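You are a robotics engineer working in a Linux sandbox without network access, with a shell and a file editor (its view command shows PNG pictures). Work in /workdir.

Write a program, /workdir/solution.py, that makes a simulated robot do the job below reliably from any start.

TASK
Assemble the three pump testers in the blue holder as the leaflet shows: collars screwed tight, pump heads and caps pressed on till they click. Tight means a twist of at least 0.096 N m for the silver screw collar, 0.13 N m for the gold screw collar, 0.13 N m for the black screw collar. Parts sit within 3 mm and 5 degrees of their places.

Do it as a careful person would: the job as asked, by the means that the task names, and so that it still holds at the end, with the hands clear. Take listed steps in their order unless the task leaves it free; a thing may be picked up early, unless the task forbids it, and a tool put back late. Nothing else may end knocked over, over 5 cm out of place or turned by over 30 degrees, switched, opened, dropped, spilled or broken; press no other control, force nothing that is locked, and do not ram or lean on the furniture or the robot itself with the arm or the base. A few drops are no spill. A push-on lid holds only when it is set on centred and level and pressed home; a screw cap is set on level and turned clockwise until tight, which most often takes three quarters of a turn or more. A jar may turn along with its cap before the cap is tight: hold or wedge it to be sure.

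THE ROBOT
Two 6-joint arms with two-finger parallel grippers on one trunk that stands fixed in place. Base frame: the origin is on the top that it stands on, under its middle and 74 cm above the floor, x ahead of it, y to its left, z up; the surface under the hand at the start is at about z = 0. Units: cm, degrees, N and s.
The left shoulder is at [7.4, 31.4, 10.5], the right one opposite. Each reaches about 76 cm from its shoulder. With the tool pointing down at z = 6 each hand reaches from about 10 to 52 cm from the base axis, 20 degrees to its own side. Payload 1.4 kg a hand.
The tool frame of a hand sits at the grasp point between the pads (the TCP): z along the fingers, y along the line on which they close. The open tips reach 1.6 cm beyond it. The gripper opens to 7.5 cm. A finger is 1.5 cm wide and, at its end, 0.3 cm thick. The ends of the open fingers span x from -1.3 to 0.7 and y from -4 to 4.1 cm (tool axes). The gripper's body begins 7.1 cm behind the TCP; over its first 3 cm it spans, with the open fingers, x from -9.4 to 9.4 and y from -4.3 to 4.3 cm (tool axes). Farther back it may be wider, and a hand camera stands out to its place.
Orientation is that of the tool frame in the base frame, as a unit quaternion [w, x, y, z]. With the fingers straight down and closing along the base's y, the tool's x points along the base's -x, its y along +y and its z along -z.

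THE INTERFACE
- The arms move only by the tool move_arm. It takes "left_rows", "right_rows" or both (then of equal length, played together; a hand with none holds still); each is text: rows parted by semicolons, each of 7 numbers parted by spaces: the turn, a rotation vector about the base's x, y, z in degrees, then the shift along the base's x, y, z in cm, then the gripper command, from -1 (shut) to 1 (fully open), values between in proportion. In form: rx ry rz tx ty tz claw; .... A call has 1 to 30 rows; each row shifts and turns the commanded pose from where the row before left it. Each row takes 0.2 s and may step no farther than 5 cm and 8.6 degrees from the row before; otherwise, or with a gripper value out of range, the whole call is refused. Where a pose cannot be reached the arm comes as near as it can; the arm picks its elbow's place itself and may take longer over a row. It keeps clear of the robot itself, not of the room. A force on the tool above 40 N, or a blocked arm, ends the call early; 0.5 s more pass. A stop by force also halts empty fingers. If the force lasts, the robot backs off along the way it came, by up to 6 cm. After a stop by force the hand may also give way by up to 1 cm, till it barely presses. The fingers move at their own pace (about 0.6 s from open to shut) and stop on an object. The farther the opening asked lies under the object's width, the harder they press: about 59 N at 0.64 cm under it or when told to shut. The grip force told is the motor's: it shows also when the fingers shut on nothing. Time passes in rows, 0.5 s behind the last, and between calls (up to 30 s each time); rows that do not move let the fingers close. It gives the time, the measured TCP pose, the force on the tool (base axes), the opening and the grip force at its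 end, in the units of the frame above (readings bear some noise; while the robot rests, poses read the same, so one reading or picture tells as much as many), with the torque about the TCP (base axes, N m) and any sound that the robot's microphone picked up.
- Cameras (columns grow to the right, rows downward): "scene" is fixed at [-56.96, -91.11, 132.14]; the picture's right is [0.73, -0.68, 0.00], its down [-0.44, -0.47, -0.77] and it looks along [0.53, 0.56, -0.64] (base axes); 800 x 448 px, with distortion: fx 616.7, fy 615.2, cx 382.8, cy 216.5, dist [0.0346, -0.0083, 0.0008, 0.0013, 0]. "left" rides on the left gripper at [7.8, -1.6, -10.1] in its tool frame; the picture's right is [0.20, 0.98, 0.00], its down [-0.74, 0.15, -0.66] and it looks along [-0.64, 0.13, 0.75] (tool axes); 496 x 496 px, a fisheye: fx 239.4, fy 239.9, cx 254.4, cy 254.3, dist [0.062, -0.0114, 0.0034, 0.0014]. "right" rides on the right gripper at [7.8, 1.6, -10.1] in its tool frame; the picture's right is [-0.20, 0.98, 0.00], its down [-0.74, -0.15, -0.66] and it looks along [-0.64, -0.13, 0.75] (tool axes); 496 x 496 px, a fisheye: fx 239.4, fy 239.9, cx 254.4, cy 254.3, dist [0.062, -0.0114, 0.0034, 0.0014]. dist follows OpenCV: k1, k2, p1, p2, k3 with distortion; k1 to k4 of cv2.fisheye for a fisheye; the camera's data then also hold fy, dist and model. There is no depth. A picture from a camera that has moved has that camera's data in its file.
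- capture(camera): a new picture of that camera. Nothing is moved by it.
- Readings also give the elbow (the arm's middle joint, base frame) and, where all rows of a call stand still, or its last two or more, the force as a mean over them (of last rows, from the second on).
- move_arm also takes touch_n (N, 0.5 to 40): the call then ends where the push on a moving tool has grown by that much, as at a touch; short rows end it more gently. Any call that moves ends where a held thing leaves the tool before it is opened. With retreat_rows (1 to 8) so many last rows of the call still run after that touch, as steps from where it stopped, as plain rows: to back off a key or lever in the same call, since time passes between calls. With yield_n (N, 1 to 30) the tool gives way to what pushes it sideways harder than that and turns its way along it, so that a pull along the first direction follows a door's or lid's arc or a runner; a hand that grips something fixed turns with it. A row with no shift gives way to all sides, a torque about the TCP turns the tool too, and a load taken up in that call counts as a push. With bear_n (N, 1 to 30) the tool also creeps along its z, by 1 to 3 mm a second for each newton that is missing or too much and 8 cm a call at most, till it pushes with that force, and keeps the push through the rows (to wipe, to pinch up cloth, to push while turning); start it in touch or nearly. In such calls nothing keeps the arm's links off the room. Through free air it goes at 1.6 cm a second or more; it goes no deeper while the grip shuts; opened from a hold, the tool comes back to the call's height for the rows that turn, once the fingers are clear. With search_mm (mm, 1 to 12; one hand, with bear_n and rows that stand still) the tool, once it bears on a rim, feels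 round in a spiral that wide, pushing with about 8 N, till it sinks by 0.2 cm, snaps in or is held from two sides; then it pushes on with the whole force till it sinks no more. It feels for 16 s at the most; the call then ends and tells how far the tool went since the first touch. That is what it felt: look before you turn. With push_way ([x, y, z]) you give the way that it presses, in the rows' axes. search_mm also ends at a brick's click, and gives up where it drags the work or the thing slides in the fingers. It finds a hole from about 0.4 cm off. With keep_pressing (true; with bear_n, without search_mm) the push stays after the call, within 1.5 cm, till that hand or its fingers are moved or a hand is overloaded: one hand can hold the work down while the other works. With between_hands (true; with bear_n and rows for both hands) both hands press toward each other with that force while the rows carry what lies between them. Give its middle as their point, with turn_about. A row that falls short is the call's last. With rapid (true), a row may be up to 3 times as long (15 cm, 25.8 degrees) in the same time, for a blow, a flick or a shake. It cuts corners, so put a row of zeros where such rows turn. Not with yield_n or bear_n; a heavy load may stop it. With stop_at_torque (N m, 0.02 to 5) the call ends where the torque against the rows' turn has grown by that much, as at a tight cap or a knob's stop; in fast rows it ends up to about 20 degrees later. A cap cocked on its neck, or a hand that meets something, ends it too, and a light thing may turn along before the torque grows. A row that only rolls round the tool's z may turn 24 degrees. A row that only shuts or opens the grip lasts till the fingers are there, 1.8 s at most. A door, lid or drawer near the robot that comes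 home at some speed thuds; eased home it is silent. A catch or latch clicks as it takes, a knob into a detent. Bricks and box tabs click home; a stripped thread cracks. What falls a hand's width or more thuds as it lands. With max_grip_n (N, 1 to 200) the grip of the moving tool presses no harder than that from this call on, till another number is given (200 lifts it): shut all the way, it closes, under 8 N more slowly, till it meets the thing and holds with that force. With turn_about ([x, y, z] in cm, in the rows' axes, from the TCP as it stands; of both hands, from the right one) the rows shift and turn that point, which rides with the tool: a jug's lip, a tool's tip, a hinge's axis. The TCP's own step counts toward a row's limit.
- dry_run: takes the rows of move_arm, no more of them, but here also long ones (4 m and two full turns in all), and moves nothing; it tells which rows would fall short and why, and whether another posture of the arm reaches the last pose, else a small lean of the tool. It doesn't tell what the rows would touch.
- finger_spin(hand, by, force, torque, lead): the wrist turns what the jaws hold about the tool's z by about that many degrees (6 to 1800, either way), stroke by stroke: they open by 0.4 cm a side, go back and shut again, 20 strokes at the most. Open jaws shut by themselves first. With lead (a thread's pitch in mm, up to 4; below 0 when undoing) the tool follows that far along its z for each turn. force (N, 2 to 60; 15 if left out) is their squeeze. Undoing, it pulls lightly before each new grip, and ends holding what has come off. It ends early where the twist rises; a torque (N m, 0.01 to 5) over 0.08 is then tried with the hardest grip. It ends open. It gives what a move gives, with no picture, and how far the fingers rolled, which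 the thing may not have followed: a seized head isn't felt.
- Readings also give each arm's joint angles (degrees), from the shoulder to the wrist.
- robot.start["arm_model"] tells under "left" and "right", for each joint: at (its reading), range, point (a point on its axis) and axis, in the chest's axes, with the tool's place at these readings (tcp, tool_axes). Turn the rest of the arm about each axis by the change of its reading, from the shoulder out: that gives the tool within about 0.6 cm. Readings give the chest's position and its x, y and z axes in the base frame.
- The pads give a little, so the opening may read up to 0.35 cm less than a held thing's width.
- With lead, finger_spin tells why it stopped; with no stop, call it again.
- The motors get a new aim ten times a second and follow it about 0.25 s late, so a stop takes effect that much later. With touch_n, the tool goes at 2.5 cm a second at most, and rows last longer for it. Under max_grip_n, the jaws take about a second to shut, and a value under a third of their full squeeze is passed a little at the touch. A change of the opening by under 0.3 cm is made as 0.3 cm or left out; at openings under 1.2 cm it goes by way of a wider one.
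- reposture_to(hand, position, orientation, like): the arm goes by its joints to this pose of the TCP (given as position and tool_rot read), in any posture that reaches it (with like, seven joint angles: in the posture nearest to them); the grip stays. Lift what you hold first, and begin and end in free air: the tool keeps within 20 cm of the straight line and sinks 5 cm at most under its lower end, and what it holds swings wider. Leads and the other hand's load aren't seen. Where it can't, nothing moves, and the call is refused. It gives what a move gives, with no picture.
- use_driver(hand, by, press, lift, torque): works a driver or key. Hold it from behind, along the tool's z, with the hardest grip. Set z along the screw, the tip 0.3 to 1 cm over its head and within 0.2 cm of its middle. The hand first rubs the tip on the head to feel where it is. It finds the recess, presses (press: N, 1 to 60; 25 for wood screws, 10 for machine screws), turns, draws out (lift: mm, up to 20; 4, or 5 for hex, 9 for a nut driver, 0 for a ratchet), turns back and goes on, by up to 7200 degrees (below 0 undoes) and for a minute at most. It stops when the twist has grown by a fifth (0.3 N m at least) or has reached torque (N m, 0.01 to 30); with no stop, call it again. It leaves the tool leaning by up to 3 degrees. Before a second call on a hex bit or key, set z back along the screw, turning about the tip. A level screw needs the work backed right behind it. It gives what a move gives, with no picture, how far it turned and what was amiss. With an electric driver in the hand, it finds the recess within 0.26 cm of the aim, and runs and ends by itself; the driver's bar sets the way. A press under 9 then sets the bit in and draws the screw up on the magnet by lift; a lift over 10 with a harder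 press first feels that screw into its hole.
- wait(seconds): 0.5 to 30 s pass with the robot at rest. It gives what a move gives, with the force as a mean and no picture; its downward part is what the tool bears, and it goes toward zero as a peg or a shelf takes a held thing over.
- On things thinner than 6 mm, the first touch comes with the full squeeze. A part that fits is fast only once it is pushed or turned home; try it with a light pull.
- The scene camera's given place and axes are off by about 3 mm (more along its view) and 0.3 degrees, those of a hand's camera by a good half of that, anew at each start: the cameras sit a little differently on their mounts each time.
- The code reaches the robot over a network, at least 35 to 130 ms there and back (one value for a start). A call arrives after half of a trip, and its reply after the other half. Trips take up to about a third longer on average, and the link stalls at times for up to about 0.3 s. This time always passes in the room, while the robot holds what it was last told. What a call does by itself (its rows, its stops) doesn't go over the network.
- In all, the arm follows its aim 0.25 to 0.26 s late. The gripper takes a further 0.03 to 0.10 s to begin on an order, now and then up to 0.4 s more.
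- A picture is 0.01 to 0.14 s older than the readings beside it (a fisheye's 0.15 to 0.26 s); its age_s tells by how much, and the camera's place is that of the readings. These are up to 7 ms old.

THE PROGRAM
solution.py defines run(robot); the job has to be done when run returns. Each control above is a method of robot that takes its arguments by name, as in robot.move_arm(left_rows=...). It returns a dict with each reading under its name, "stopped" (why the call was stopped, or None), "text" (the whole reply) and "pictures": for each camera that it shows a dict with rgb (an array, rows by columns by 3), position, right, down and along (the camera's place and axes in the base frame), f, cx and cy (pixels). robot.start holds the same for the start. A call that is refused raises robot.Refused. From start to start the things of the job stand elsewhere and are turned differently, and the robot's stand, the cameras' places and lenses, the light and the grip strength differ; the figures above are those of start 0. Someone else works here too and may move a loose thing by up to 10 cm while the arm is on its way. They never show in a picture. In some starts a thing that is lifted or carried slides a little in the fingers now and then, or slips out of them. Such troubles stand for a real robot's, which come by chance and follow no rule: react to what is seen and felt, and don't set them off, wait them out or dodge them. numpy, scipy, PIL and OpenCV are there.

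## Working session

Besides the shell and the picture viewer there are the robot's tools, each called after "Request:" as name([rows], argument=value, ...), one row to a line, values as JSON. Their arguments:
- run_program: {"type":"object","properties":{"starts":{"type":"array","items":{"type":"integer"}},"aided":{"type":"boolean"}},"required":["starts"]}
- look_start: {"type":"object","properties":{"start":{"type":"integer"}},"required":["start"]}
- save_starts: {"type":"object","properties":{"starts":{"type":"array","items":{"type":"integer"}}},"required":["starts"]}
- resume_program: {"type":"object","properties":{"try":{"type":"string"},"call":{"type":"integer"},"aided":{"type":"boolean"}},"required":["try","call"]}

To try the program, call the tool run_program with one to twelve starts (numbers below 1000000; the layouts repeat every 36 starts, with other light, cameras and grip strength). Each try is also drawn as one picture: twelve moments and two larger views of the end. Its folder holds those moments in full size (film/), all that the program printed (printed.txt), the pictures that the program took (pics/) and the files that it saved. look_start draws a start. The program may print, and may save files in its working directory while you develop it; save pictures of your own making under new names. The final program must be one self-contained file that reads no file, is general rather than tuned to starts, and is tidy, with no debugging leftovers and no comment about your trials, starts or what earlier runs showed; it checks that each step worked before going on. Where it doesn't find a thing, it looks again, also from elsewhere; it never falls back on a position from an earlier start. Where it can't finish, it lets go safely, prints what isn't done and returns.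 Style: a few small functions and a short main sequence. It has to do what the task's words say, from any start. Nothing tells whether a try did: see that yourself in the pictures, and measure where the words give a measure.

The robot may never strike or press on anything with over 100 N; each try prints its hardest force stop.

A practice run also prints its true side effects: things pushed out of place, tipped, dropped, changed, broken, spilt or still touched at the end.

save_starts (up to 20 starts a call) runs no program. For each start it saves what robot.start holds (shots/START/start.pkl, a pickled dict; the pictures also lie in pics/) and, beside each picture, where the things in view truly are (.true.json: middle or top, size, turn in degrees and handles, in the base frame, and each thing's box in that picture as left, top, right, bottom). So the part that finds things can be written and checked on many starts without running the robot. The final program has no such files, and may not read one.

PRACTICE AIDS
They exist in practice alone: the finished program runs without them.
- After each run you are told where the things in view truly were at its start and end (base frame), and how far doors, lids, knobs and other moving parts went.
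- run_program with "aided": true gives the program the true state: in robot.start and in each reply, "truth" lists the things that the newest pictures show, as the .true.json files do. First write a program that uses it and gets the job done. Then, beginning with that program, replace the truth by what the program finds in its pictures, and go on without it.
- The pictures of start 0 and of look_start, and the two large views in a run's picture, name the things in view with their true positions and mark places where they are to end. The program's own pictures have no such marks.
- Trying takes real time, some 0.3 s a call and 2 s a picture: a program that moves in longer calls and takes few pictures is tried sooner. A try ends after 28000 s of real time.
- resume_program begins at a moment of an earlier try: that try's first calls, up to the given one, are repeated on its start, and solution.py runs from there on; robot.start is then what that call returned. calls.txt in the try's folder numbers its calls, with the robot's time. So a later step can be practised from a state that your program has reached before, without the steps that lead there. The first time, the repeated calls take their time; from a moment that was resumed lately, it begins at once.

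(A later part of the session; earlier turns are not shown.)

```bash
cd /workdir; cat src/b_arm.py src/c_cell.py
```

```text
# ---------------------------------------------------------------- one arm

# A calibration holds the joints' zero and scale errors, their sag per N m, the turn and the
# shift of the camera on its mount, and the shift of the shoulder.
CALIBRATION_MEAN = np.r_[np.zeros(12), vec(0.05, 0.2, 0.2, 0.6) * DEG, np.zeros(9)]
CALIBRATION_SIGMA = np.r_[[2.5 * DEG] * 6, 0.002, 0.008, [0.004] * 3, 0.002, vec(0.05, 0.15, 0.3, 0.4) * DEG,
                          [0.2 * DEG] * 3, [0.16] * 3, 0.8, 0.4, 0.5]
FULL_OPENING = 7.5
GRIP = vec(0, 0, 0.9)  # the point between the fingertips that holds a part
STIFFNESS = vec(80, 80, 80, 10, 10, 10)  # N m per radian
LEVERS = vec(36, 34, 30, 20, 20, 13)  # about how many cm the hand moves per radian
SIGNS = grid([1], *[(1, -1)] * 5)
FADE = (2.4, 2.05, 1.7, 1.4, 1.15, 0.9, 0.7, 0)  # how a tremor dies away, in units of the friction


def friction(q):
    """How far friction can keep each joint from its aim."""
    return (vec(0.28, 0.3, 0.3, 0.65, 0.54, 0.43) + 0.065 * np.r_[0, np.abs(gravity(q)[:2]), 0, 0, 0]) * DEG


class Arm:
    """Moves one arm through true tool poses, which its calibration links to the motors' angles."""

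    def __init__(self, robot, name):
        self.robot, self.name, self.side = robot, name, SIDE[name]
        self.nominal, self.calibration = vec(6, 30 * self.side, 10.5), CALIBRATION_MEAN.copy()
        self.opening, self.part, self.held, self.held_width = FULL_OPENING, None, None, 0.0
        self.bias, self.doubt = np.zeros(6), 1.0
        self.read(robot.start)
        self.aim = self.motors.copy()
        p, R = forward(self.nominal, self.motors)
        lens = View(robot.start["pictures"][name])
        self.mount = R.T @ (lens.t - p), R.T @ lens.R

    def read(self, reply):
        """Takes a reply's readings; the tool's pose refines the coarsely rounded joint angles."""
        self.reply, self.width = reply, reply[self.name + "_width"]
        self.force = np.array(reply[self.name + "_contact_force"])
        self.moment = np.array(reply[self.name + "_moment"])
        q = np.delete(reply[self.name + "_joint angles"], 2) * DEG
        if self.side > 0:
            q = q * vec(-1, 1, 1, 1, -1, -1) + vec(0, 0, 0, 0, np.pi, 0)
        J = jacobian(q)[:3]
        miss = reply[self.name + "_position"] - forward(self.nominal, q)[0]
        self.motors = q + J.T @ np.linalg.solve(J @ J.T + 400 * np.eye(3), miss)

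    @property
    def shoulder(self):
        return self.nominal + self.calibration[22:]

    @staticmethod
    def error(q, calibration):
        sag = gravity(q) * calibration[12:16]
        return calibration[:6] + (q - (LOWEST + HIGHEST) / 2) * calibration[6:12] + sag @ np.eye(6)[1:5]

    def joints(self):
        return self.motors + self.error(self.motors, self.calibration)

    def pose(self):
        return forward(self.shoulder, self.joints())

    def to_motors(self, q):
        return q - self.error(q - self.error(q, self.calibration), self.calibration)

    def camera_mount(self, calibration=None):
        calibration = self.calibration if calibration is None else calibration
        return self.mount[0] + calibration[19:22], self.mount[1] @ exp(calibration[16:19])

    def camera(self, motors, calibration):
        p, R = forward(self.nominal + calibration[22:], motors + self.error(motors, calibration))
        t, M = self.camera_mount(calibration)
        return R @ M, p + R @ t

    def look(self):
        self.read(self.robot.wait(seconds=0.5))
        view = View(self.robot.capture(camera=self.name)["pictures"][self.name])
        view.arm, view.motors, view.width, view.edges = self, self.motors, self.width, []
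        view.R, view.t = self.camera(self.motors, self.calibration)
        return view

    def hold(self, part):
        """Notes how a part sits in the fingers now; `held` is a copy of it in the tool's frame."""
        p, R = self.pose()
        self.part, self.held, self.held_width = part, part.placed(-p @ R, R.T), self.width

    def bringing(self, goal, height=0.0):
        """The tool's pose that brings the held part to a height above a goal."""
        R = goal.R @ self.held.R.T
        return goal.p - R @ self.held.p + height * UP, R

    @property
    def tip(self):
        return self.held.p if self.part else GRIP

    def hand(self):
        return np.vstack([hand_balls(self.side, max(self.opening, self.width))] + ([self.held.balls()] if self.part else []))

    def clearance(self, q, hand, solids):
        return np.minimum(clearance(self.shoulder, q, hand, solids), 2 * own_room(self.to_motors(q), hand) - 1)

    def room(self, p, R, hand, solids):
        """Clearance at tool poses; negative where they are out of reach."""
        q = inverse(self.shoulder, p, R)
        slack = self.slack(q)
        free = np.full(len(q), -1.0)
        if (slack > 0).any():
            free[slack > 0] = self.clearance(q[slack > 0], hand, solids)
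        return free

    def slack(self, q):
        """How far postures stay from the joints' ends and from the stretched elbow (radians)."""
        motors = self.to_motors(q)
        slack = np.minimum(motors - LOWEST, HIGHEST - motors).min(-1)
        return np.nan_to_num(np.minimum(slack, motors[..., 2] - 32 * DEG), nan=-1) - 1.5 * DEG

    def send(self, aims, **options):
        """Plays motor aims as rows; tells whether the arm was stopped."""
        p, R = forward(self.nominal, np.vstack([self.aim, aims]))
        steps = np.c_[log(R[1:] @ R[:-1].transpose(0, 2, 1)) / DEG, np.diff(p, axis=0)]
        claw = np.clip(2 * self.opening / FULL_OPENING - 1, -1, 1)
        rows = [" ".join(f"{v:.4f}" for v in (*step, claw)) for step in steps]
        for i in range(0, len(rows), 30):
            try:
                self.read(self.robot.move_arm(**{self.name + "_rows": ";".join(rows[i:i + 30])}, **options))
            except self.robot.Refused as refusal:
                self.aim = np.array(aims[i - 1] if i else self.aim)
                raise Trouble(f"a move was refused: {refusal}") from refusal
            if stopped := bool(self.reply["stopped"] or "out of reach" in self.reply["text"]):
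                break
        self.aim = np.array(self.motors if stopped else aims[-1])
        if part := self.part:
            part.go(self.held.placed(*self.pose()))
            if self.width < self.held_width - 0.4:
                self.part = None
                raise part.lost("slipped out of the fingers", fell=True)
        return stopped

    def play(self, aims, pace=3.5, rest=1):
        """Runs through motor aims in rows no longer than `pace` cm, then rests."""
        path = np.vstack([self.aim, aims])
        p, R = forward(self.shoulder, path)
        turns = norm(log(R[1:] @ R[:-1].transpose(0, 2, 1))) / DEG
        effort = np.maximum(norm(np.diff(p, axis=0)) / pace, turns / min(7.5, 3 * pace))
        along = np.r_[0, np.cumsum(effort + 1e-9)]
        marks = np.linspace(0, along[-1], int(np.ceil(along[-1])) + 1)[1:]
        rows = np.array([np.interp(marks, along, joint) for joint in path.T]).T
        return self.send(np.vstack([rows] + [path[-1]] * rest))

    def swing(self, q):
        """Goes to motor angles by a straight line in the joints."""
        return self.play(np.linspace(self.aim, q, 40)[1:])

    def bearing(self, q, force):
        """How far the aims have to lie off for the tip to press down."""
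        return -force / 100 * jacobian(q, self.tip)[2] / STIFFNESS

    def aims_to(self, p, R, pace, force):
        """Motor aims along a straight line to a true pose, where the tip presses down with a force."""
        q = self.to_motors(inverse(self.shoulder, p, R))
        if np.isfinite(q).all():
            (p0, p1), (R0, R1) = forward(self.nominal, np.array([self.aim, q + self.bias + self.bearing(q, force)]))
            rows = int(max(norm(p1 - p0) / pace, norm(log(R1 @ R0.T)) / (2 * DEG))) + 1
            s = np.linspace(0, 1, rows + 1)[1:, None]
            q = inverse(self.nominal, p0 + s * (p1 - p0), exp(s * log(R1 @ R0.T)) @ R0)
        if np.isnan(q).any():
            raise Trouble("a straight move leaves the arm's reach")
        return np.clip(q, LOWEST, HIGHEST)

    def tremble(self, aims, fade):
        """Plays aims with a tremor on them, which frees the joints from their friction."""
        J, tremors = jacobian(aims[-1], self.tip), SIGNS * friction(aims[-1])
        tremor = tremors[np.argmin(norm(tremors @ J.T * vec(1, 1, 1, 6, 6, 6)))]
        tremor *= min(1, 1.3 * DEG / norm(J[3:] @ tremor))
        swing = np.r_[[2.0] * len(aims), fade]
        swing[1::2] *= -1
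        aims = np.vstack([aims] + [aims[-1]] * len(fade))
        return self.send(np.clip(aims + swing[:, None] * tremor, LOWEST, HIGHEST))

    def line(self, p, R, pace=0.9, force=0.0, fade=FADE):
        return self.tremble(self.aims_to(p, R, pace, force), fade)

    def stir(self, offsets):
        """Leads the aim through small offsets from where it is."""
        self.tremble(self.aim + offsets @ np.linalg.inv(jacobian(self.joints(), self.tip))[:, :3].T, [0])

    def push(self, p, R, force):
        return self.send(self.aims_to(p, R, 0.9, force))

    def orbit(self, axis, p, R, start, end, force=0.0):
        """Takes the tool, from a pose turned by `start`, round an upright axis through a point."""
        T = turn(2, np.linspace(start, end, int(abs(end - start) / (3 * DEG)) + 3))
        q = self.to_motors(inverse(self.shoulder, axis + T @ (p - axis), T @ R))
        lead = np.tanh(np.gradient(q, axis=0) / abs(end - start) * len(q) * 60) * friction(q[-1])
        aims = q + self.bias + lead + [self.bearing(posture, force) for posture in q]
        return self.play(np.clip(aims, LOWEST, HIGHEST), 2.5, 0)

    def shift(self, offset):
        p, R = self.pose()
        self.line(p + offset, R, fade=[0])

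    def miss(self, p, R):
        """The shift of the tip and the turn that are lacking to a pose of the tool."""
        p0, R0 = self.pose()
        return np.r_[p + R @ self.tip - p0 - R0 @ self.tip, log(R @ R0.T)]

    def settle(self, p, R, within=0.07, tries=4):
        """In free air, brings the tip onto its place, and learns by how much the joints rest off their aims."""
        for _ in range(tries):
            if self.line(p, R):
                break
            miss = self.miss(p, R)
            lack = np.clip(np.linalg.solve(jacobian(self.joints(), self.tip), miss), -DEG, DEG)
            self.bias = np.clip(self.bias + self.doubt * lack, -2.5 * DEG, 2.5 * DEG)
            self.doubt = 0.5
            if norm(miss * vec(1, 1, 0.4, 4, 4, 4)) < within:
                break

    def grip(self, opening, force=None):
        """Sets the opening; shutting is done with a limit on the force."""
        self.opening, self.part = opening, None if opening else self.part
        self.send([self.aim] * (4 if force else 2), **({"max_grip_n": force} if force else {}))

    def waypoints(self, ends):
        """Postures above two postures and, at random, above the way between them."""
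        share = np.r_[[0, 1] * 3, RANDOM.uniform(0, 1, 400)][:, None]
        p, R = forward(self.shoulder, ends[0] + share * (ends[1] - ends[0]))
        p[:6, 2] += (3, 3, 6, 6, 10, 10)
        p[6:] += np.c_[RANDOM.normal(0, 7, (400, 2)), RANDOM.uniform(0, 1, 400) * np.maximum(32 - p[6:, 2], 3)]
        R[6:] = turn(2, RANDOM.normal(0, 0.4, 400)) @ R[6:]
        q = inverse(self.shoulder, p, R)
        q = q[np.isfinite(q).all(1)]
        return np.clip(q, LOWEST + 8 * DEG, HIGHEST - 8 * DEG)

    def route(self, goal, solids, margin):
        """True postures along a free way to a posture, from a lazily checked road map; or None."""
        ends, hand = np.array([self.joints(), goal]), self.hand()
        at_ends = self.clearance(ends, hand, solids)

        def free(q):
            need = [np.maximum(room - 0.3 + 0.25 * norm((q - end) * LEVERS), min(room - 0.05, 0)) for end, room in zip(ends, at_ends)]
            return (upright(q) > lowest) & (self.clearance(q, hand, solids) >= np.minimum(np.minimum(*need), margin))

        def upright(q):
            full = self.part and self.part.kind == "bottle"
            return forward(self.shoulder, q)[1][:, 2] @ self.held.R[:, 2] if full else np.ones(len(q))

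        lowest = upright(ends).min() - 0.1
        nodes = self.waypoints(ends)
        nodes = np.vstack([ends, nodes[free(nodes)][:80]])
        length, legs = norm((nodes[:, None] - nodes) * LEVERS), {}
        for _ in range(300):
            before = dijkstra(length + 4 * (length > 0), indices=1, return_predecessors=True)[1]
            if before[0] < 0:
                return None
            way = [0]
            while way[-1] != 1:
                way.append(before[way[-1]])
            for i, j in zip(way, way[1:]):
                if (i, j) not in legs:
                    steps = np.linspace(nodes[i], nodes[j], int(length[i, j] / 1.2) + 3)[1:]
                    if not free(steps[:-1]).all():
                        length[i, j] = length[j, i] = 0
                        break
                    legs[i, j] = steps
            else:
                return np.vstack([legs[leg] for leg in zip(way, way[1:])])
        return None

    def travel(self, p, R, solids):
        for margin in (2.2, 1.3, 0.7):
            path = self.route(inverse(self.shoulder, p, R), solids, margin)
            if path is not None:
                self.doubt = 1.0
                if self.play(np.clip(self.to_motors(path) + self.bias, LOWEST, HIGHEST), 3.5 if margin > 2 else 2):
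                    raise Trouble(f"the {self.name} arm was stopped on its way: {self.reply['stopped']}")
                return
        raise Trouble(f"no free way for the {self.name} arm")


# ---------------------------------------------------------------- the work station

@dataclass(frozen=True)
class Tester:
    """Sizes of the parts of one tester, and where its pocket and its pump are."""
    bottle: str
    colour: str
    pump: str
    pocket_y: float
    rack_y: float
    width: float
    height: float
    pump_length: float
    neck: float
    collar: float
    head: float
    twist: float


TESTERS = (Tester("serum", "silver", "short", 8.5, 25, 3.0, 8.2, 9.9, 1.8, 2.45, 1.5, 0.096),
           Tester("foundation", "gold", "medium", 0.0, 37, 3.5, 9.2, 10.9, 2.1, 2.75, 1.65, 0.13),
           Tester("cleanser", "black", "long", -8.5, 31, 4.2, 10.6, 12.3, 2.4, 3.05, 1.8, 0.13))

# The holder's frame lies on the table under its middle pocket; the pump rack is bolted beside it.
HOLDER_TOP, POCKET_FLOOR, RACK_X, RACK_TOP = 3.05, 0.6, 6.4, 10.7
HOLDER_FACE = (-4.83, 3.61, -13.02, 13.02)
HOLDER_MARKS = np.vstack([outline(rectangle(*HOLDER_FACE, HOLDER_TOP), (14, 40, 14, 40))] + [
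    outline(rectangle(-s, s, t.pocket_y - s, t.pocket_y + s, HOLDER_TOP), [7] * 4, -1)
    for t in TESTERS for s in [t.width / 2 + 0.04]])
HOLDER_CORNERS = grid(HOLDER_FACE[:2], HOLDER_FACE[2:], (POCKET_FLOOR, HOLDER_TOP))
LEAN = turn(1, 30 * DEG)
LEAFLET = [Solid(vec(7.6, 0, 13.2), vec(0.3, 21, 15.3), 0, LEAN), box((0, -21, 0), (19.3, 21, 0.4)),
           box((9, -13, 0), (17, 13, 14))]
STATION = [box((-4.87, -13, 0), (3.66, 13, HOLDER_TOP)), box((-4.87, -15.3, 0), (3.66, 15.3, 0.3)),
           box((-3.6, -14.9, 0), (2.4, 14.9, 0.8)), box((4.3, 21.4, 9.5), (8.5, 40.6, RACK_TOP)),
           box((4.4, 21.9, 0), (8.4, 22.8, 10)), box((4.4, 39.2, 0), (8.4, 40.1, 10)),
           box((4.1, 19.7, 0), (8.6, 42.3, 0.3)), box((5.6, 20, 0), (7.2, 42, 0.8)),
           Solid(vec(21.1, 23, 13.2), vec(0.3, 21, 15.3), 0, LEAN.T), box((9.3, 2, 0), (28.6, 44, 0.25))]
STATION += [Solid(vec(16.2, y, 10), vec(1.8, 0.3, 10.6), 0, turn(1, 0.26)) for y in (10.4, 35.6)]
IRONING_BOARD = [box((-10, 60.5, 0), (28, 120, 14.5)), box((-4, 76, 0), (30, 88, 29))]
TABLE_PATCHES = (21, 0, 99), (2, 0, 15), (2, 70, 25), (2, -70, 25)  # near edge, middle and half width
PARKED = vec(55, -42, 120, 55, 90, 0) * DEG


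class Cell:
    """What the robot knows: its arms, the holder's pose, the leaflet and the parts."""

    def __init__(self, robot):
        self.robot = robot
        self.arms = [Arm(robot, name) for name in SIDE]
        self.holder, self.leaflet, self.parts, self.views = None, None, [], []
        self.tried = []  # rows (part's name, arm, tool's place, tool's axes) of the holds used so far
        self.unknown_height = 11  # how high things whose place is not known may stand on the table

    def frame(self, holder=None):
        x, y, yaw = self.holder if holder is None else holder
        return vec(x, y, 0), turn(2, yaw)

    def furniture(self, arm=None):
        """What stands fixed, but for the arm's own column; a leaflet not found yet counts wherever it may be."""
        solids = ROBOT_SOLIDS + [solid.moved(*self.frame()) for solid in STATION + IRONING_BOARD]
        solids += [post(*other.shoulder[:2], 5, 0.5 if other is arm else 14) for other in self.arms]
        leaflets = [self.leaflet] if self.leaflet is not None else [vec(34.5, self.holder[1] - y, 0) for y in (20, 29)]
        return solids + [solid.moved(*self.frame(leaflet)) for leaflet in leaflets for solid in LEAFLET]

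    def solids(self, arm, without=()):
        """All that an arm has to keep clear of; the other arm counts as parked."""
        other = self.arms[arm is self.arms[0]]
        centres, radii = arm_balls(other.shoulder, parked(other)[None], vec(-1, 0, -6, 11)[None])
        balls = [post(*c[:2], r, c[2] + r, c[2] - r) for c, r in zip(centres[0, ::2], radii[::2])]
        unknown = [box((x, y - w, 0), (70, y + w, self.unknown_height)) for x, y, w in TABLE_PATCHES if self.unknown_height]
        return self.furniture(arm) + unknown + self.part_solids([arm.part, *without]) + balls

    def part_solids(self, without=()):
        return [solid for part in self.parts if part.p is not None and part not in without for solid in part.solids()]

    def go(self, arm, p, R):
        """Parks the other arm and takes this one to a pose."""
        self.park(self.arms[arm is self.arms[0]])
        arm.travel(p, R, self.solids(arm))

    def park(self, arm):
        if np.abs(arm.joints() - parked(arm)).max() > 8 * DEG:
            arm.travel(*forward(arm.shoulder, parked(arm)), self.solids(arm))


def parked(arm):
    return PARKED * vec(arm.side, 1, 1, 1, 1, 1)


def top_view(view, image, xs, ys, z):
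    """An image as seen from above on the level plane z; rows go with x and columns with y."""
    return sample(image, view.project(np.stack(np.broadcast_arrays(xs[:, None], ys, z), -1)))


def find_holder(cell):
    """Leans the arms back, which lifts them off the table, and looks round for the holder's blue top."""
    xs, ys = np.arange(10, 50, 0.25), np.arange(-55, 55, 0.25)
    blue = np.zeros((len(xs), len(ys)), np.float32)
    for arm in cell.arms:
        arm.swing(arm.aim - vec(0, 28, 0, 0, 0, 0) * DEG)
    for bearing in (-40, -10, 20):
        for arm in cell.arms:
            arm.swing(vec(bearing * arm.side, -42, 120, 55, 90, 0) * DEG)
            view = arm.look()
            blue = np.maximum(blue, top_view(view, np.float32(blueness(view.rgb) > 0.08), xs, ys, 2.6))
        cover = cv2.blur(blue, (104, 36))
        i, j = np.unravel_index(cv2.GaussianBlur(cover, (0, 0), 3).argmax(), cover.shape)
        if cover[i, j] > 0.6:
            cell.holder = vec(xs[i] + 0.6, ys[j], 0)
            break
    for arm in cell.arms:
        arm.swing(parked(arm))
    if cell.holder is None:
        raise Hopeless("the blue holder is not to be seen")


def in_camera(marks, R, t):
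    return (marks - np.array([t, np.zeros(3), np.zeros(3)])) @ R


def nudged(view, x):
    return view.R @ exp(x[:3]), view.t + x[3:]


def fit_blue_patch(cell, view, sigma):
    """Nudges a view's pose till the holder's outline covers the blue patch in the picture."""
    p, R = cell.frame()
    _, labels, stats, middles = cv2.connectedComponentsWithStats(np.uint8(cv2.blur(blueness(view.rgb), (3, 3)) > 0.1))
    if len(stats) < 2:
        return np.zeros(6)
    best = 1 + np.argmax(stats[1:, 4] / (1 + (norm(middles[1:] - view.project(p + 3 * UP)) / 50) ** 2))
    border = max(cv2.findContours(np.uint8(labels == best), cv2.RETR_EXTERNAL, cv2.CHAIN_APPROX_NONE)[0], key=len)
    rays = view.rays(border[::4, 0])

    def outside(x):
        Rc, t = nudged(view, x)
        corners = unit((HOLDER_CORNERS @ R.T + p - t) @ Rc)
        hull = corners[cv2.convexHull(np.float32(corners[:, :2] / corners[:, 2:]), returnPoints=False)[:, 0]]
        sides = unit(np.cross(hull, np.roll(hull, 1, 0)))
        return 120 * (rays @ (sides.T * np.sign(sides @ corners.mean(0)))).min(1)

    x = np.zeros(6)
    for robust in (20, 5, 1):
        x = solve(outside, x, sigma, np.zeros(6), robust, 5)[0]
    return x


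def fit_holder(cell, view, sigma, x=np.zeros(6), reaches=(4, 2.5, 2.5)):
    """Nudges a view's pose onto the edges of the holder's top; gives the nudge and the edge points that fit."""
    p, R = cell.frame()
    marks = HOLDER_MARKS @ R.T + np.array([p, np.zeros(3), np.zeros(3)])
    marks = marks[visible(view, marks[:, 0], cell.part_solids())]
    if len(marks) < 30:
        return x, []
    for reach in reaches:
        at, normal = edge_normals(view, in_camera(marks, *nudged(view, x)))
        colours = profiles(view.rgb, at, normal, reach)
        top = np.median(colours[:, -8:], 1)
        change = norm(colours - top[:, None])
        offset, strength = steepest((change[:, :-6] - change[:, 6:])[:, 5:-5], reach)
        good = (strength > 4) & (blueness(top) > 0.08)
        edges = np.c_[(marks[:, 0] - p) @ R, at + offset[:, None] * normal, normal][good]
        x = solve(lambda x: edge_misses(view, *nudged(view, x), edges, (p, R)) / 0.4,
                  x, sigma, np.zeros(6), reach / 2.5, 3)[0]
    return x, edges[np.abs(edge_misses(view, *nudged(view, x), edges, (p, R))) < 0.6]


def edge_misses(view, Rc, t, edges, frame):
    """Pixels by which points of a thing miss their edges; rows of `edges` are (point, pixel, normal)."""
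    seen = view.lens((edges[:, :3] @ frame[1].T + frame[0] - t) @ Rc)
    return ((seen - edges[:, 3:5]) * edges[:, 5:]).sum(1)


def behind(solids, eye, points):
    """Which points are hidden from an eye by solids."""
    line = points[None] if eye is None else eye + np.linspace(0.1, 0.97, 40)[:, None, None] * (points - eye)
    hidden = np.zeros(len(points), bool)
    for solid in solids:
        hidden |= (solid.distance(line) < 0.15).any(0)
    return hidden


def past_hand(arm, width, X):
    """Which points (in the frame of the arm's camera) are in the picture and not behind the hand."""
    t, M = arm.camera_mount()
    balls = hand_balls(arm.side, width)[len(BOOM):]
    centres = (balls[:, :3] - t) @ M
    apart = np.arccos(np.clip(unit(X) @ unit(centres).T, -1, 1)) - np.arcsin(balls[:, 3] / norm(centres))
    framed = (unit(X)[..., 2] > 0.45) & (np.abs(unit(X)[..., :2]).max(-1) < 0.815)
    return framed & ((apart > 0.015) | (norm(X)[..., None] < norm(centres) - balls[:, 3])).all(-1)


def visible(view, points, hiding):
    return past_hand(view.arm, view.width, (points - view.t) @ view.R) & ~behind(hiding, view.t, points)


def matching_rays(views):
    """Rows (i, j, ray in view i, ray in view j) for the features that pairs of views share."""
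    features, rows = [], [np.zeros((0, 8))]
    for view in views:
        grey = cv2.cvtColor(np.uint8(view.rgb), cv2.COLOR_RGB2GRAY)
        points, looks = cv2.SIFT_create(600, contrastThreshold=0.02).detectAndCompute(grey, None)
        rays = view.rays(np.array([point.pt for point in points]) - 0.25)
        clear = past_hand(view.arm, view.width, 60 * rays)
        features.append((rays[clear], unit(looks[clear])))
    for i, j in combinations(range(len(views)), 2):
        unlike = 1 - features[i][1] @ features[j][1].T
        best, second = np.partition(unlike, 1, 1)[:, :2].T
        a, b = features[i][0], features[j][0][unlike.argmin(1)]
        u, v = a @ views[i].R.T, b @ views[j].R.T
        good = (best < 0.56 * second) & (np.abs(skew(u, v, views[i].t - views[j].t)) < 1.5 * DEG) & ((u * v).sum(1) > 0.7)
        if good.sum() >= 4:
            rows.append(np.c_[np.tile([i, j], (len(a), 1)), a, b][good][:40])
    return np.vstack(rows)


def skew(u, v, baseline):
    """The angle by which rays from two eyes miss each other."""
    a, b = np.cross(unit(baseline), u), np.cross(unit(baseline), v)
    return (a * v).sum(1) / np.sqrt((a * a + b * b).sum(1) + 1e-9)


def calibrate(cell, matches=np.zeros((0, 8))):
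    """Fits both arms' calibrations and the holder's pose to its edges and to matching features."""
    motors = np.array([view.motors for view in cell.views])
    i, j = matches[:, :2].T.astype(int)

    def cameras(x):
        Rc, t = np.zeros((len(motors), 3, 3)), np.zeros((len(motors), 3))
        for arm, calibration in zip(cell.arms, x[3:].reshape(2, -1)):
            own = np.array([view.arm is arm for view in cell.views])
            Rc[own], t[own] = arm.camera(motors[own], calibration)
        return Rc, t

    def misses(x):
        Rc, t = cameras(x)
        u, v = (np.einsum("nij,nj->ni", Rc[k], ray) for k, ray in ((i, matches[:, 2:5]), (j, matches[:, 5:])))
        return np.concatenate([skew(u, v, t[i] - t[j]) / (0.3 * DEG)] + [
            edge_misses(view, Rc[k], t[k], view.edges[::3], cell.frame(x[:3])) / 1.2
            for k, view in enumerate(cell.views) if len(view.edges)])

    x = np.r_[cell.holder, cell.arms[0].calibration, cell.arms[1].calibration]
    sigma = np.r_[2, 2, 0.3 * DEG, CALIBRATION_SIGMA, CALIBRATION_SIGMA]
    for robust in (30, 4, 1):
        x = solve(misses, x, sigma, np.r_[x[:2], 0, CALIBRATION_MEAN, CALIBRATION_MEAN], robust, 2)[0]
    cell.holder = x[:3]
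    for arm, calibration in zip(cell.arms, x[3:].reshape(2, -1)):
        arm.calibration = calibration
    for view, Rc, t in zip(cell.views, *cameras(x)):
        view.R, view.t = Rc, t


def sight_holder(cell, view):
    """Finds the holder's edges in a picture taken from a pose that may be well off."""
    sigma = np.repeat([3 * DEG, 1.2], 3)
    fits = [fit_holder(cell, view, sigma, x, (8, 5, 3, 2.5, 2.5))[1] for x in (np.zeros(6), fit_blue_patch(cell, view, sigma))]
    edges = max(fits, key=len)
    view.edges = edges if len(edges) >= 120 else []
    return len(view.edges) > 0


def viewpoints(cell, arm, margin, useful):
    """Free tool poses at random for which `useful` holds, with the poses of the camera there."""
    r, bearing, z, yaw, tilt = RANDOM.uniform((14, -1.75, 13, -1.7, -0.1), (60, 1.75, 36, 1.7, 1.2), (40000, 5)).T
    p = np.c_[r * np.cos(bearing), r * np.sin(bearing), z] + arm.shoulder * vec(1, 1, 0)
    R = attitude(bearing + yaw, tilt)
    t, M = arm.camera_mount()
    poses = p, R, R @ M, p + R @ t
    kept = np.flatnonzero(arm.slack(inverse(arm.shoulder, p, R)) > 3 * DEG)
    kept = kept[useful(poses[2][kept], poses[3][kept])][:1200]
    kept = kept[arm.room(p[kept], R[kept], arm.hand(), cell.solids(arm)) > margin]
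    return [values[kept] for values in poses]


def calibrate_arm(cell, arm, wanted=6):
    """Looks at the holder from postures as unlike each other as can be."""
    centre, axes = cell.frame()
    corners = HOLDER_CORNERS[1::2] @ axes.T + centre

    def shows_holder(Rc, t):
        rays = unit((corners - t[:, None]) @ Rc)
        return ((rays[..., 2] > 0.58) & (rays[..., 1] < -0.13)).all(1) & (t[:, 2] > 0.5 * norm(t - centre))

    p, R, _, t = viewpoints(cell, arm, 3.4, shows_holder)
    distance = norm(t - centre)
    q = inverse(arm.shoulder, p, R) * vec(1, 1, 1, 1, 1, 0.6)
    novelty, seen = np.full(len(q), 1.5), 0
    for _ in range(2 * wanted if len(q) else 0):
        i = np.argmax(novelty - 0.03 * distance)
        novelty = np.minimum(novelty, norm(q - q[i]))
        cell.go(arm, p[i], R[i])
        cell.views.append(arm.look())
        if sight_holder(cell, cell.views[-1]):
            seen += 1
            calibrate(cell)
        if seen == wanted:
            break
    if seen < 3:
        raise Trouble(f"the {arm.name} camera cannot make out the holder")


def table_points(cell, arm):
    """Points all over the arm's half of the table."""
    points = grid(np.arange(2, 52, 3.0), cell.holder[1] + np.arange(-57, 56, 3.0), [1.0])
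    return points[points[:, 1] * arm.side > -4]


def sight(arm, Rc, t, points):
    """How well points show (0 to 1) from poses of an arm's camera, if only its hand is in the way."""
    X = (points - t[:, None]) @ Rc
    rays = unit(X)
    clear = (rays[..., 1] < -0.12) & (rays[..., 2] > 0.52) & (np.abs(rays[..., :2]).max(-1) < 0.8)
    return clear * np.clip((t[:, None, 2] / norm(X) - 0.35) * 3, 0, 1) * np.clip((62 - norm(X)) / 25, 0, 1)


def survey(cell, arm, points, views):
    """Adds to the views till they show the points well from two sides, as far as the arm can."""
    fixed = cell.furniture() + cell.part_solids()
    points = points[~behind(fixed, None, points)]
    p, R, Rc, t = viewpoints(cell, arm, 2.6, lambda Rc, t: sight(arm, Rc, t, points[::9]).sum(1) > 0.5)
    quality = sight(arm, Rc, t, points)
    for _ in range(8 if len(p) else 0):
        need = np.full(len(points), 2.2)
        for view in views:
            need -= sight(view.arm, view.R[None], view.t[None], points)[0] * ~behind(fixed, view.t, points)
        apart = np.min([norm(t - view.t) for view in views], 0, initial=10) / 10
        gain = np.minimum(quality, np.maximum(need, 0)) @ np.maximum(need, 0) * apart
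        i = np.argmax(gain)
        if gain[i] < 0.015 * len(points):
            break
        quality[i] = 0
        cell.go(arm, p[i], R[i])
        views.append(arm.look())
```

```bash
cd /workdir; cat src/d_parts.py src/e_sight.py
```

```text
# ---------------------------------------------------------------- the parts

KINDS = ("bottle", "pump", "collar", "head", "cap")
NECK_HEIGHT, FLANGE = 1.5, 0.15


def circle(radius, z):
    """Points round a level circle, with its directions there."""
    R = turn(2, np.linspace(0, 2 * np.pi, int(8 * radius) + 8, endpoint=False))
    return np.stack([radius * R[..., 0] + z * UP, R[..., 1]], 1)


@dataclass(eq=False)
class Part:
    """A part with its pose: z runs up its axis from its seat, x points to its label or nozzle."""
    kind: str
    tester: Tester
    p: np.ndarray = None
    R: np.ndarray = None
    sureness: float = 0.0  # how sure it is which way the labels or the open end face
    last_seen: np.ndarray = None
    fell: bool = False
    engaged: bool = False  # it is on its thread and must not be lifted
    turned: float = 0.0  # how far it has been screwed on
    done: bool = False

    def __str__(self):
        return f"{self.tester.bottle} {self.kind}"

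    def sections(self):
        """Rows (radius, bottom, top) up the axis; a bottle's first is square."""
        t = self.tester
        return {"bottle": [(t.width / 2, 0, t.height - NECK_HEIGHT), (t.neck / 2, t.height - NECK_HEIGHT, t.height)],
                "pump": [(0.15, 2.7 - t.pump_length, -2), (0.5, -2, 0), (t.neck / 2 - 0.05, 0, FLANGE),
                         (0.57, FLANGE, 1.5), (0.25, 1.5, 2.7)],
                "collar": [(t.collar / 2 + 0.15, 0, 0.5), (t.collar / 2, 0.5, 1.8)],
                "head": [(t.head / 2, 0, 1.6)],
                "cap": [(t.collar / 2 + 0.22, 0, 5)]}[self.kind]

    def rings(self):
        """Rows (radius, height) of the circles that show on it besides its sections' rims."""
        t, r = self.tester, self.sections()[0][0]
        return {"bottle": [(t.neck / 2 - 0.33, t.height)], "collar": [(0.66, 1.8)],
                "cap": [(r, 0.95), (r - 0.27, 5)]}.get(self.kind, [])

    @property
    def middle(self):
        return self.p + self.R[:, 2] * (self.sections()[0][1] + self.sections()[-1][2]) / 2

    @property
    def on_table(self):
        return self.middle[2] < (self.tester.height / 2 + 0.3 if self.kind == "bottle" else 3)

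    def covers(self, points, margin):
        """Which points (in its own frame) lie within it, or less than a margin outside."""
        inside = np.zeros(points.shape[:-1], bool)
        for k, (r, foot, top) in enumerate(self.sections()):
            out = np.abs(points[..., :2]).max(-1) if (self.kind, k) == ("bottle", 0) else norm(points[..., :2])
            inside |= (out < r + margin) & (points[..., 2] > foot - margin) & (points[..., 2] < top + margin)
        return inside

    def marks(self, eye):
        """Points on the edges that it shows to an eye, and the directions of these edges."""
        eye = (eye - self.p) @ self.R
        rows = [circle(r, z) for r, z in self.rings()]
        for k, (r, foot, top) in enumerate(self.sections()):
            heights = np.linspace(foot, top, int(2 * (top - foot)) + 3)[1:-1]
            if (self.kind, k) == ("bottle", 0):
                rows += [outline(rectangle(-r, r, -r, r, z), [6] * 4)[:, :2] for z in (foot, top)]
                sides = grid((0.05 - r, r - 0.05), (0.05 - r, r - 0.05))
            else:
                rows += [circle(r, foot), circle(r, top)]
                a = np.arctan2(eye[1], eye[0]) + vec(-1, 1) * np.arccos(min(r / norm(eye[:2]), 1))
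                sides = r * np.c_[np.cos(a), np.sin(a)]
            rows.append([((*side, z), UP) for side in sides for z in heights])
        points, ways = np.vstack(rows).transpose(1, 0, 2)
        rays = points + np.geomspace(0.1, 9, 14)[:, None, None] * unit(eye - points)
        shown = ~self.covers(rays, -0.02).any(0)
        return points[shown] @ self.R.T + self.p, ways[shown] @ self.R.T

    def patches(self, eye):
        """Its paints, each with points that show this paint to an eye."""
        t, r = self.tester, self.sections()[0][0]
        rings = {"bottle": [(t.bottle, 0.6 * r, 1), (t.bottle, 0.4 * r, t.height - 1.2)],
                 "pump": [(t.colour, 0.3, 0.8), ("silver", 0.3, -1)],
                 "collar": [(t.colour, 0.65 * r, 0.6), (t.colour, 0.8 * r, 1.6)],
                 "head": [(t.colour, 0.45 * r, 0.6), (t.colour, 0.45 * r, 1.4)],
                 "cap": [(t.colour, r, 0.45), ("silver", 0.6 * r, 2.7)]}[self.kind]
        for paint, radius, z in rings:
            ring = circle(radius, 0)[:, 0] @ self.R.T
            facing = ring[np.argsort(ring @ (self.p - eye))[:7]] if radius == r else ring
            yield paint, self.p + self.R[:, 2] * z + facing

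    def stances(self, upset):
        """The ways in which it may rest on the table: as it was laid out, or after a fall."""
        lying = list(turn(2, np.arange(0, 360, 20) * DEG) @ turn(1, np.pi / 2))
        standing = list(turn(2, np.arange(0, 90, 15) * DEG)) if self.kind == "bottle" else [np.eye(3)]
        if not upset:
            return lying if self.kind == "cap" else standing
        return lying + {"bottle": standing, "pump": []}.get(self.kind, standing + [turn(0, np.pi)])

    def resting(self, spot, R):
        """A copy that rests with its middle over a spot on the table."""
        sections = np.array(self.sections())
        foot, top = sections[0, 1], sections[-1, 2]
        height = (top - foot) / 2 if abs(R[2, 2]) > 0.5 else sections[:, 0].max()
        return Part(self.kind, self.tester, vec(*spot[:2], height) - R[:, 2] * (foot + top) / 2, R)

    def go(self, other):
        self.p, self.R = other.p, other.R

    def lost(self, why, fell=False):
        """Forgets its pose; gives the trouble to raise."""
        self.last_seen, self.fell, self.p = self.middle, fell, None
        self.sureness, self.engaged, self.turned = 0.0, False, 0.0
        return Trouble(f"the {self} {why}")

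    def placed(self, p, R):
        """A copy, taken from one frame into another."""
        return Part(self.kind, self.tester, p + R @ self.p, R @ self.R)

    def moved(self, motion):
        """A copy, shifted and turned about its middle."""
        R = exp(motion[3:])
        return Part(self.kind, self.tester, self.middle + motion[:3] + R @ (self.p - self.middle), R @ self.R)

    def solids(self):
        solids = [post(0, 0, r, top, foot) for r, foot, top in self.sections()]
        if self.kind == "bottle":
            solids[0] = Solid(solids[0].centre, solids[0].half + solids[0].radius * vec(1, 1, 0))
        return [solid.moved(self.p, self.R) for solid in solids]

    def balls(self):
        """Balls (x, y, z, radius) that cover it."""
        wide = 1.3 if self.kind == "bottle" else 1
        return np.array([(*self.p + self.R[:, 2] * z, r * wide) for r, foot, top in self.sections()
                         for z in np.linspace(foot + 0.6 * r, top - 0.3 * r, int((top - foot) / 1.2) + 1)])

    def grasps(self):
        """Rows (height, width, twist) of the places where fingers can hold it; the first serves for seating it."""
        t, wide = self.tester, 2 * self.sections()[0][0]
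        return {"bottle": [(t.height - 3.2, wide, 0), (t.height - 0.8, t.neck, 0)], "pump": [(1.35, 1.14, 0)],
                "collar": [(1.55, t.collar, 0)], "head": [(1.1, wide, 0)],
                "cap": [(3.6, wide, 0), (2, wide, 0), (2.5, 5, np.pi / 2)]}[self.kind]

    def seated(self, cell):
        """A copy at its place in the finished tester."""
        t = self.tester
        mouth = POCKET_FLOOR + t.height
        z = {"bottle": POCKET_FLOOR, "pump": mouth, "collar": mouth - 1.3, "head": mouth + 1.8, "cap": mouth - 0.9}[self.kind]
        p, R = cell.frame()
        return Part(self.kind, t, p + R @ vec(0, t.pocket_y, z), R)

    def gates(self):
        """Rows (height above its seat, free drop below, play) of the edges on which it may catch on its way down."""
        return {"bottle": [(HOLDER_TOP - POCKET_FLOOR, 2.4, 0.2)], "pump": [(self.tester.pump_length - 2.7, 2, 0.5), (2, 2, 0.2)],
                "collar": [(2.7, 1.3, 0.45), (1.4, 0.8, 0.45)], "head": [(0.85, 0.75, 0.45)],
                "cap": [(4.3, 2, 0.45), (1.4, 1.3, 0.45)]}[self.kind]

    @property
    def rise(self):
        """How far above this place it is clear of what holds it."""
        seated = {"bottle": 5, "pump": self.tester.pump_length - 1.2, "collar": 5.3, "head": 2.4, "cap": 5.8}[self.kind]
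        return 4 if self.on_table and self.kind != "bottle" else seated

    def racked(self, cell):
        """A copy of a pump at its place in the rack."""
        p, R = cell.frame()
        return Part(self.kind, self.tester, p + R @ vec(RACK_X, self.tester.rack_y, RACK_TOP), R)


# ---------------------------------------------------------------- seeing the parts

# Shades (see below) of the bottles, of the metal and plastic parts and of the holder, less those of the wood.
PAINTS = {"serum": (-0.8, -1.05, -1.6), "foundation": (-0.2, 0.5, -0.15), "cleanser": (-0.3, -1.4, 0.8),
          "silver": (-0.15, -0.7, -0.17), "gold": (-0.45, 1.5, 0.63), "black": (-1.2, -0.75, -0.22),
          "wood": (-0.1, 0, 0), "blue": (-0.7, -2.9, -0.2)}
PAINT_SPREAD = vec(0.4, 0.4, 0.22)
MOTIONS = np.eye(6)


def shades(rgb):
    """Brightness, redness over blueness, and greenness, on a logarithmic scale."""
    return np.log(rgb + 8) @ np.float32([[1, 9, -7], [1, 0, 14], [1, -9, -7]]) / 3


def edge_field(view):
    """How sharply an edge stands out at each pixel, as a vector at twice the edge's angle."""
    if view.field is None:
        image = cv2.GaussianBlur(shades(view.rgb) * np.float32([1, 0.4, 0.3]), (0, 0), 0.7)
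        gx, gy = (cv2.Scharr(image, cv2.CV_32F, *order) / 32 for order in ((1, 0), (0, 1)))
        energy = cv2.GaussianBlur((gx * gx + gy * gy).sum(2), (0, 0), 2.5) + 0.025 ** 2
        view.field = np.dstack([(gy * gy - gx * gx).sum(2), -2 * (gx * gy).sum(2)]) / energy[..., None]
    return view.field


def wood_shade(view):
    if view.wood is None:
        seen = shades(view.rgb[10:300:5, ::5]).reshape(-1, 3)
        wooden = seen[(seen[:, 1] > 0.9) & (seen[:, 0] > 3.8)]
        view.wood = np.median(wooden, 0) if len(wooden) > 60 else vec(4.9, 1.3, 0.2)
    return view.wood


def edge_fit(part, view, motions, hiding=()):
    """How well the part's edges agree with a picture after each small motion (shift, turn)."""
    points, ways = part.marks(view.t)
    shown = visible(view, points, hiding)
    if shown.sum() < 8:
        return np.zeros(len(motions))
    points, ways = points[shown], ways[shown]
    way = unit(view.project(points + 0.01 * ways) - view.project(points))
    doubled = np.c_[way[:, 0] ** 2 - way[:, 1] ** 2, 2 * way[:, 0] * way[:, 1]]
    moved = (points - part.middle) @ exp(motions[:, 3:]).transpose(0, 2, 1) + part.middle + motions[:, None, :3]
    fits = np.tanh(0.6 * (sample(edge_field(view), view.project(moved)) * doubled).sum(-1))
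    return fits.sum(1) / max(len(points), len(shown) / 2)


def fit(part, view, ranges, steps, hiding=()):
    """The part moved, by up to the given motions either way, to where it fits a picture best; and how well."""
    ranges = np.array(ranges)
    for _ in range(3):
        motions = grid(*[np.linspace(-1, 1, n) for n in steps]) @ ranges
        scores = edge_fit(part, view, motions, hiding)
        part = part.moved(motions[scores.argmax()])
        ranges, steps = ranges * 1.5 / (np.array(steps)[:, None] - 1), [5] * len(steps)
    return part, scores.max()


def paint_share(view, paint, points):
    seen = shades(sample(view.rgb, view.project(points))) - wood_shade(view)
    likeness = 1 / (1 + norm((seen[:, None] - list(PAINTS.values())) / PAINT_SPREAD) ** 2) ** 2
    return np.mean(likeness[:, list(PAINTS).index(paint)] / likeness.sum(1))


def paint_fit(part, view):
    """How well a picture shows the part's own colours at its place, and wood beside it (0 to 1)."""
    own = np.prod([paint_share(view, *patch) ** 0.5 for patch in part.patches(view.t)])
    ring = circle(part.sections()[0][0] + 1.2, 0)[:, 0] + part.middle * vec(1, 1, 0)
    return own * (0.65 + 0.35 * paint_share(view, "wood", ring[np.argsort(norm(ring - view.t))[:len(ring) // 2]]))


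def label_evidence(bottle, view, hiding):
    """How much a picture speaks for the labels, with their red strips, being on the bottle's x faces."""
    r, evidence = bottle.tester.width / 2, 0.0
    strips = grid(bottle.tester.height - 4.6 + vec(-0.4, 0, 0.4, 1.3), np.linspace(0.7 - r, r - 0.7, 7), [r])[:, ::-1]
    for k, R in enumerate(bottle.R @ turn(2, np.arange(4) * np.pi / 2)):
        points = strips @ R.T + bottle.p
        facing = unit(view.t - points[10]) @ R[:, 0]
        if facing > 0.2 and visible(view, points, hiding).mean() > 0.8:
            red, green, _ = np.log(sample(view.rgb, view.project(points)) + 8).T
            redness = np.median((red - green).reshape(4, 7), 1)
            evidence += (-1) ** k * facing * np.clip((redness[:3].max() - redness[3] - 0.2) / 0.15, -1, 2)
    return evidence


def band_evidence(cap, view, hiding):
    """How much a picture speaks for the band round the cap's open end being where its pose has it."""
    ring = circle(cap.sections()[0][0], 0)[:, 0] @ cap.R.T
    facing = ring[np.argsort(ring @ (cap.p - view.t))[:7]]
    points = cap.p + facing + vec(0.55, 1.5, 3.5, 4.45)[:, None, None] * cap.R[:, 2]
    if visible(view, points.reshape(-1, 3), hiding).mean() < 0.9:
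        return 0.0
    steps = np.minimum(norm(np.diff(shades(sample(view.rgb, view.project(points))), axis=0)), 0.8).mean(1)
    return 8 * (steps[0] - steps[2]) * norm(np.cross(unit(view.t - cap.middle), cap.R[:, 2])) ** 4


def orient(cell, part, views):
    """Settles which faces of a bottle bear the labels, or which end of a cap is open."""
    test = {"bottle": label_evidence, "cap": band_evidence}.get(part.kind)
    hiding, evidence = cell.furniture() + cell.part_solids([part]), min(part.sureness, 1.5)
    for view in best_views(views, part.middle, hiding, 8) if test else ():
        seen, score = fit(part, view, 0.6 * MOTIONS[:2], (9, 9), hiding)
        evidence += test(seen, view, hiding) * np.clip(3 * score, 0, 1) * 25 / norm(view.t - part.p)
    if evidence < 0:
        part.go(part.moved(np.r_[0, 0, 0, part.R[:, 2] * np.pi / 2 if part.kind == "bottle" else part.R[:, 0] * np.pi]))
    part.sureness = abs(evidence)


def oddness(views, xs, ys):
    """A map of how unlike bare wood the table looks in all pictures that show it."""
    points = np.stack(np.broadcast_arrays(xs[:, None], ys, 0.9), -1)
    total, weight = np.zeros((2, len(xs), len(ys)))
    for view in views:
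        seen = shades(sample(cv2.GaussianBlur(view.rgb, (0, 0), 0.8), view.project(points)))
        wooden = np.float32(norm((seen - wood_shade(view)) / vec(0.55, 0.6, 0.3)) < 1)[..., None]
        around = cv2.blur(seen * wooden, (31, 31)) / (cv2.blur(wooden, (31, 31))[..., None] + 1e-6)
        quality = sight(view.arm, view.R[None], view.t[None], points.reshape(-1, 3)).reshape(total.shape)
        total += quality * np.log(cv2.blur(np.minimum(norm(seen - around), 0.6), (3, 3)) + 0.02)
        weight += quality
    return np.float32(np.exp(total / (weight + 1e-9)) * (weight > 0.05))


def table_map(cell, views):
    xs, ys = np.arange(2, 56, 0.25), cell.holder[1] + np.arange(-58, 57, 0.25)
    return oddness(views, xs, ys), grid(xs, ys, [0.3]).reshape(len(xs), len(ys), 3)


def find_leaflet(cell):
    """Fits the leaflet's foot to where the bare wood ends."""
    odd, points = table_map(cell, cell.views)
    poses = grid(np.arange(2, 20, 0.4), np.arange(-30, -17, 0.5), np.arange(-10, 10, 1) * DEG) + cell.holder
    width = np.arange(-20.8, 21, 1.3)

    def level(xs, ys):
        at = grid(xs, ys, [0]) @ turn(2, -poses[:, 2]) + poses[:, None] * vec(1, 1, 0)
        return np.minimum(sample(odd, 4 * (at - points[0, 0])[..., 1::-1]), 0.3).mean(1)

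    cell.leaflet = poses[np.argmax(2 * level((-0.7, 1), width) - level([-2.3], width) - 0.15 * level((0, 2), (-22.5, 22.5)))]


def odd_spots(cell, views, known):
    """Places on the table where something lies that is none of the known solids."""
    odd, points = table_map(cell, views)
    taken = np.min([solid.distance(points) for solid in known], 0) < 0.9
    odd[taken] = 0.05
    blobs = cv2.GaussianBlur(odd, (0, 0), 2) + cv2.GaussianBlur(odd, (0, 0), 5) - 1.5 * cv2.GaussianBlur(odd, (0, 0), 11)
    peaks = (blobs == maximum_filter(blobs, 15)) & (blobs > 0.1) & ~taken
    return points[peaks][np.argsort(-blobs[peaks])][:45]


def best_views(views, point, hiding, count=5):
    worth = [sight(view.arm, view.R[None], view.t[None], point[None])[0, 0] / norm(view.t - point) for view in views]
    ranked = (views[i] for i in np.argsort(worth)[::-1] if worth[i] > 0)
    return list(islice((view for view in ranked if not behind(hiding, view.t, point[None])[0]), count))


def weigh(part, views, reach):
    """The part shifted to where it fits several pictures best, each with some slack; and how well."""
    offsets = np.arange(-reach, reach + 0.01, 0.25)
    motions = grid(offsets, offsets) @ MOTIONS[:2]
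    slack = 0.25 * norm(motions[:, None] - motions) ** 2
    fits = np.array([edge_fit(part, view, motions) - slack for view in views])
    weights = [1 / norm(view.t - part.p) for view in views]
    scores = np.average(fits.max(2), 0, weights)
    best = scores.argmax()
    paints = [paint_fit(part.moved(motions[i]), view) for i, view in zip(fits[:, best].argmax(1), views)]
    return part.moved(motions[best]), (scores[best] + 0.45 * np.average(paints, 0, weights)) * (1 - 0.3 / len(views))


def recognise(part, spot, views, stances):
    """The best pose for a part near a spot on the table, and its score."""
    guesses = [part.resting(spot, R) for R in stances]
    if np.mean([paint_share(view, *list(guesses[0].patches(view.t))[1]) for view in views]) < 0.12:
        return None, 0.0
    best = max((weigh(guess, views[:3], 1.5) for guess in guesses), key=lambda found: found[1])[0]
    turns = (-10, -5, 0, 5, 10) if part.kind == "bottle" or abs(best.R[2, 2]) < 0.5 else (0,)
    return max((weigh(best.moved(MOTIONS[5] * a * DEG), views, 1) for a in turns), key=lambda found: found[1])


def find_parts(cell, parts, views, upset=False):
    """Gives poses to those parts that the pictures show on the table."""
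    known, found, places = cell.furniture() + cell.part_solids(parts), [], []
    for spot in odd_spots(cell, views, known):
        near = best_views(views, spot + UP, known)
        found += [(*recognise(part, spot, near, part.stances(upset)), part) for part in parts if near]
    found = [entry for entry in found if entry[1] > 0.25 and not behind(known, None, entry[0].middle[None])[0]]
    for guess, score, part in sorted(found, key=lambda entry: -entry[1]):
        place = next((place for place in places if norm(guess.middle - next(iter(place.values()))[0].middle) < 3), None)
        if place is None:
            places.append(place := {})
        place.setdefault(part, (guess, score))
    scores = np.array([[place.get(part, (None, 0))[1] for place in places] for part in parts])
    for i, j in zip(*linear_sum_assignment(scores, maximize=True)):
        if scores[i, j] > 0.36:
            parts[i].go(places[j][parts[i]][0])
            orient(cell, parts[i], views)
```

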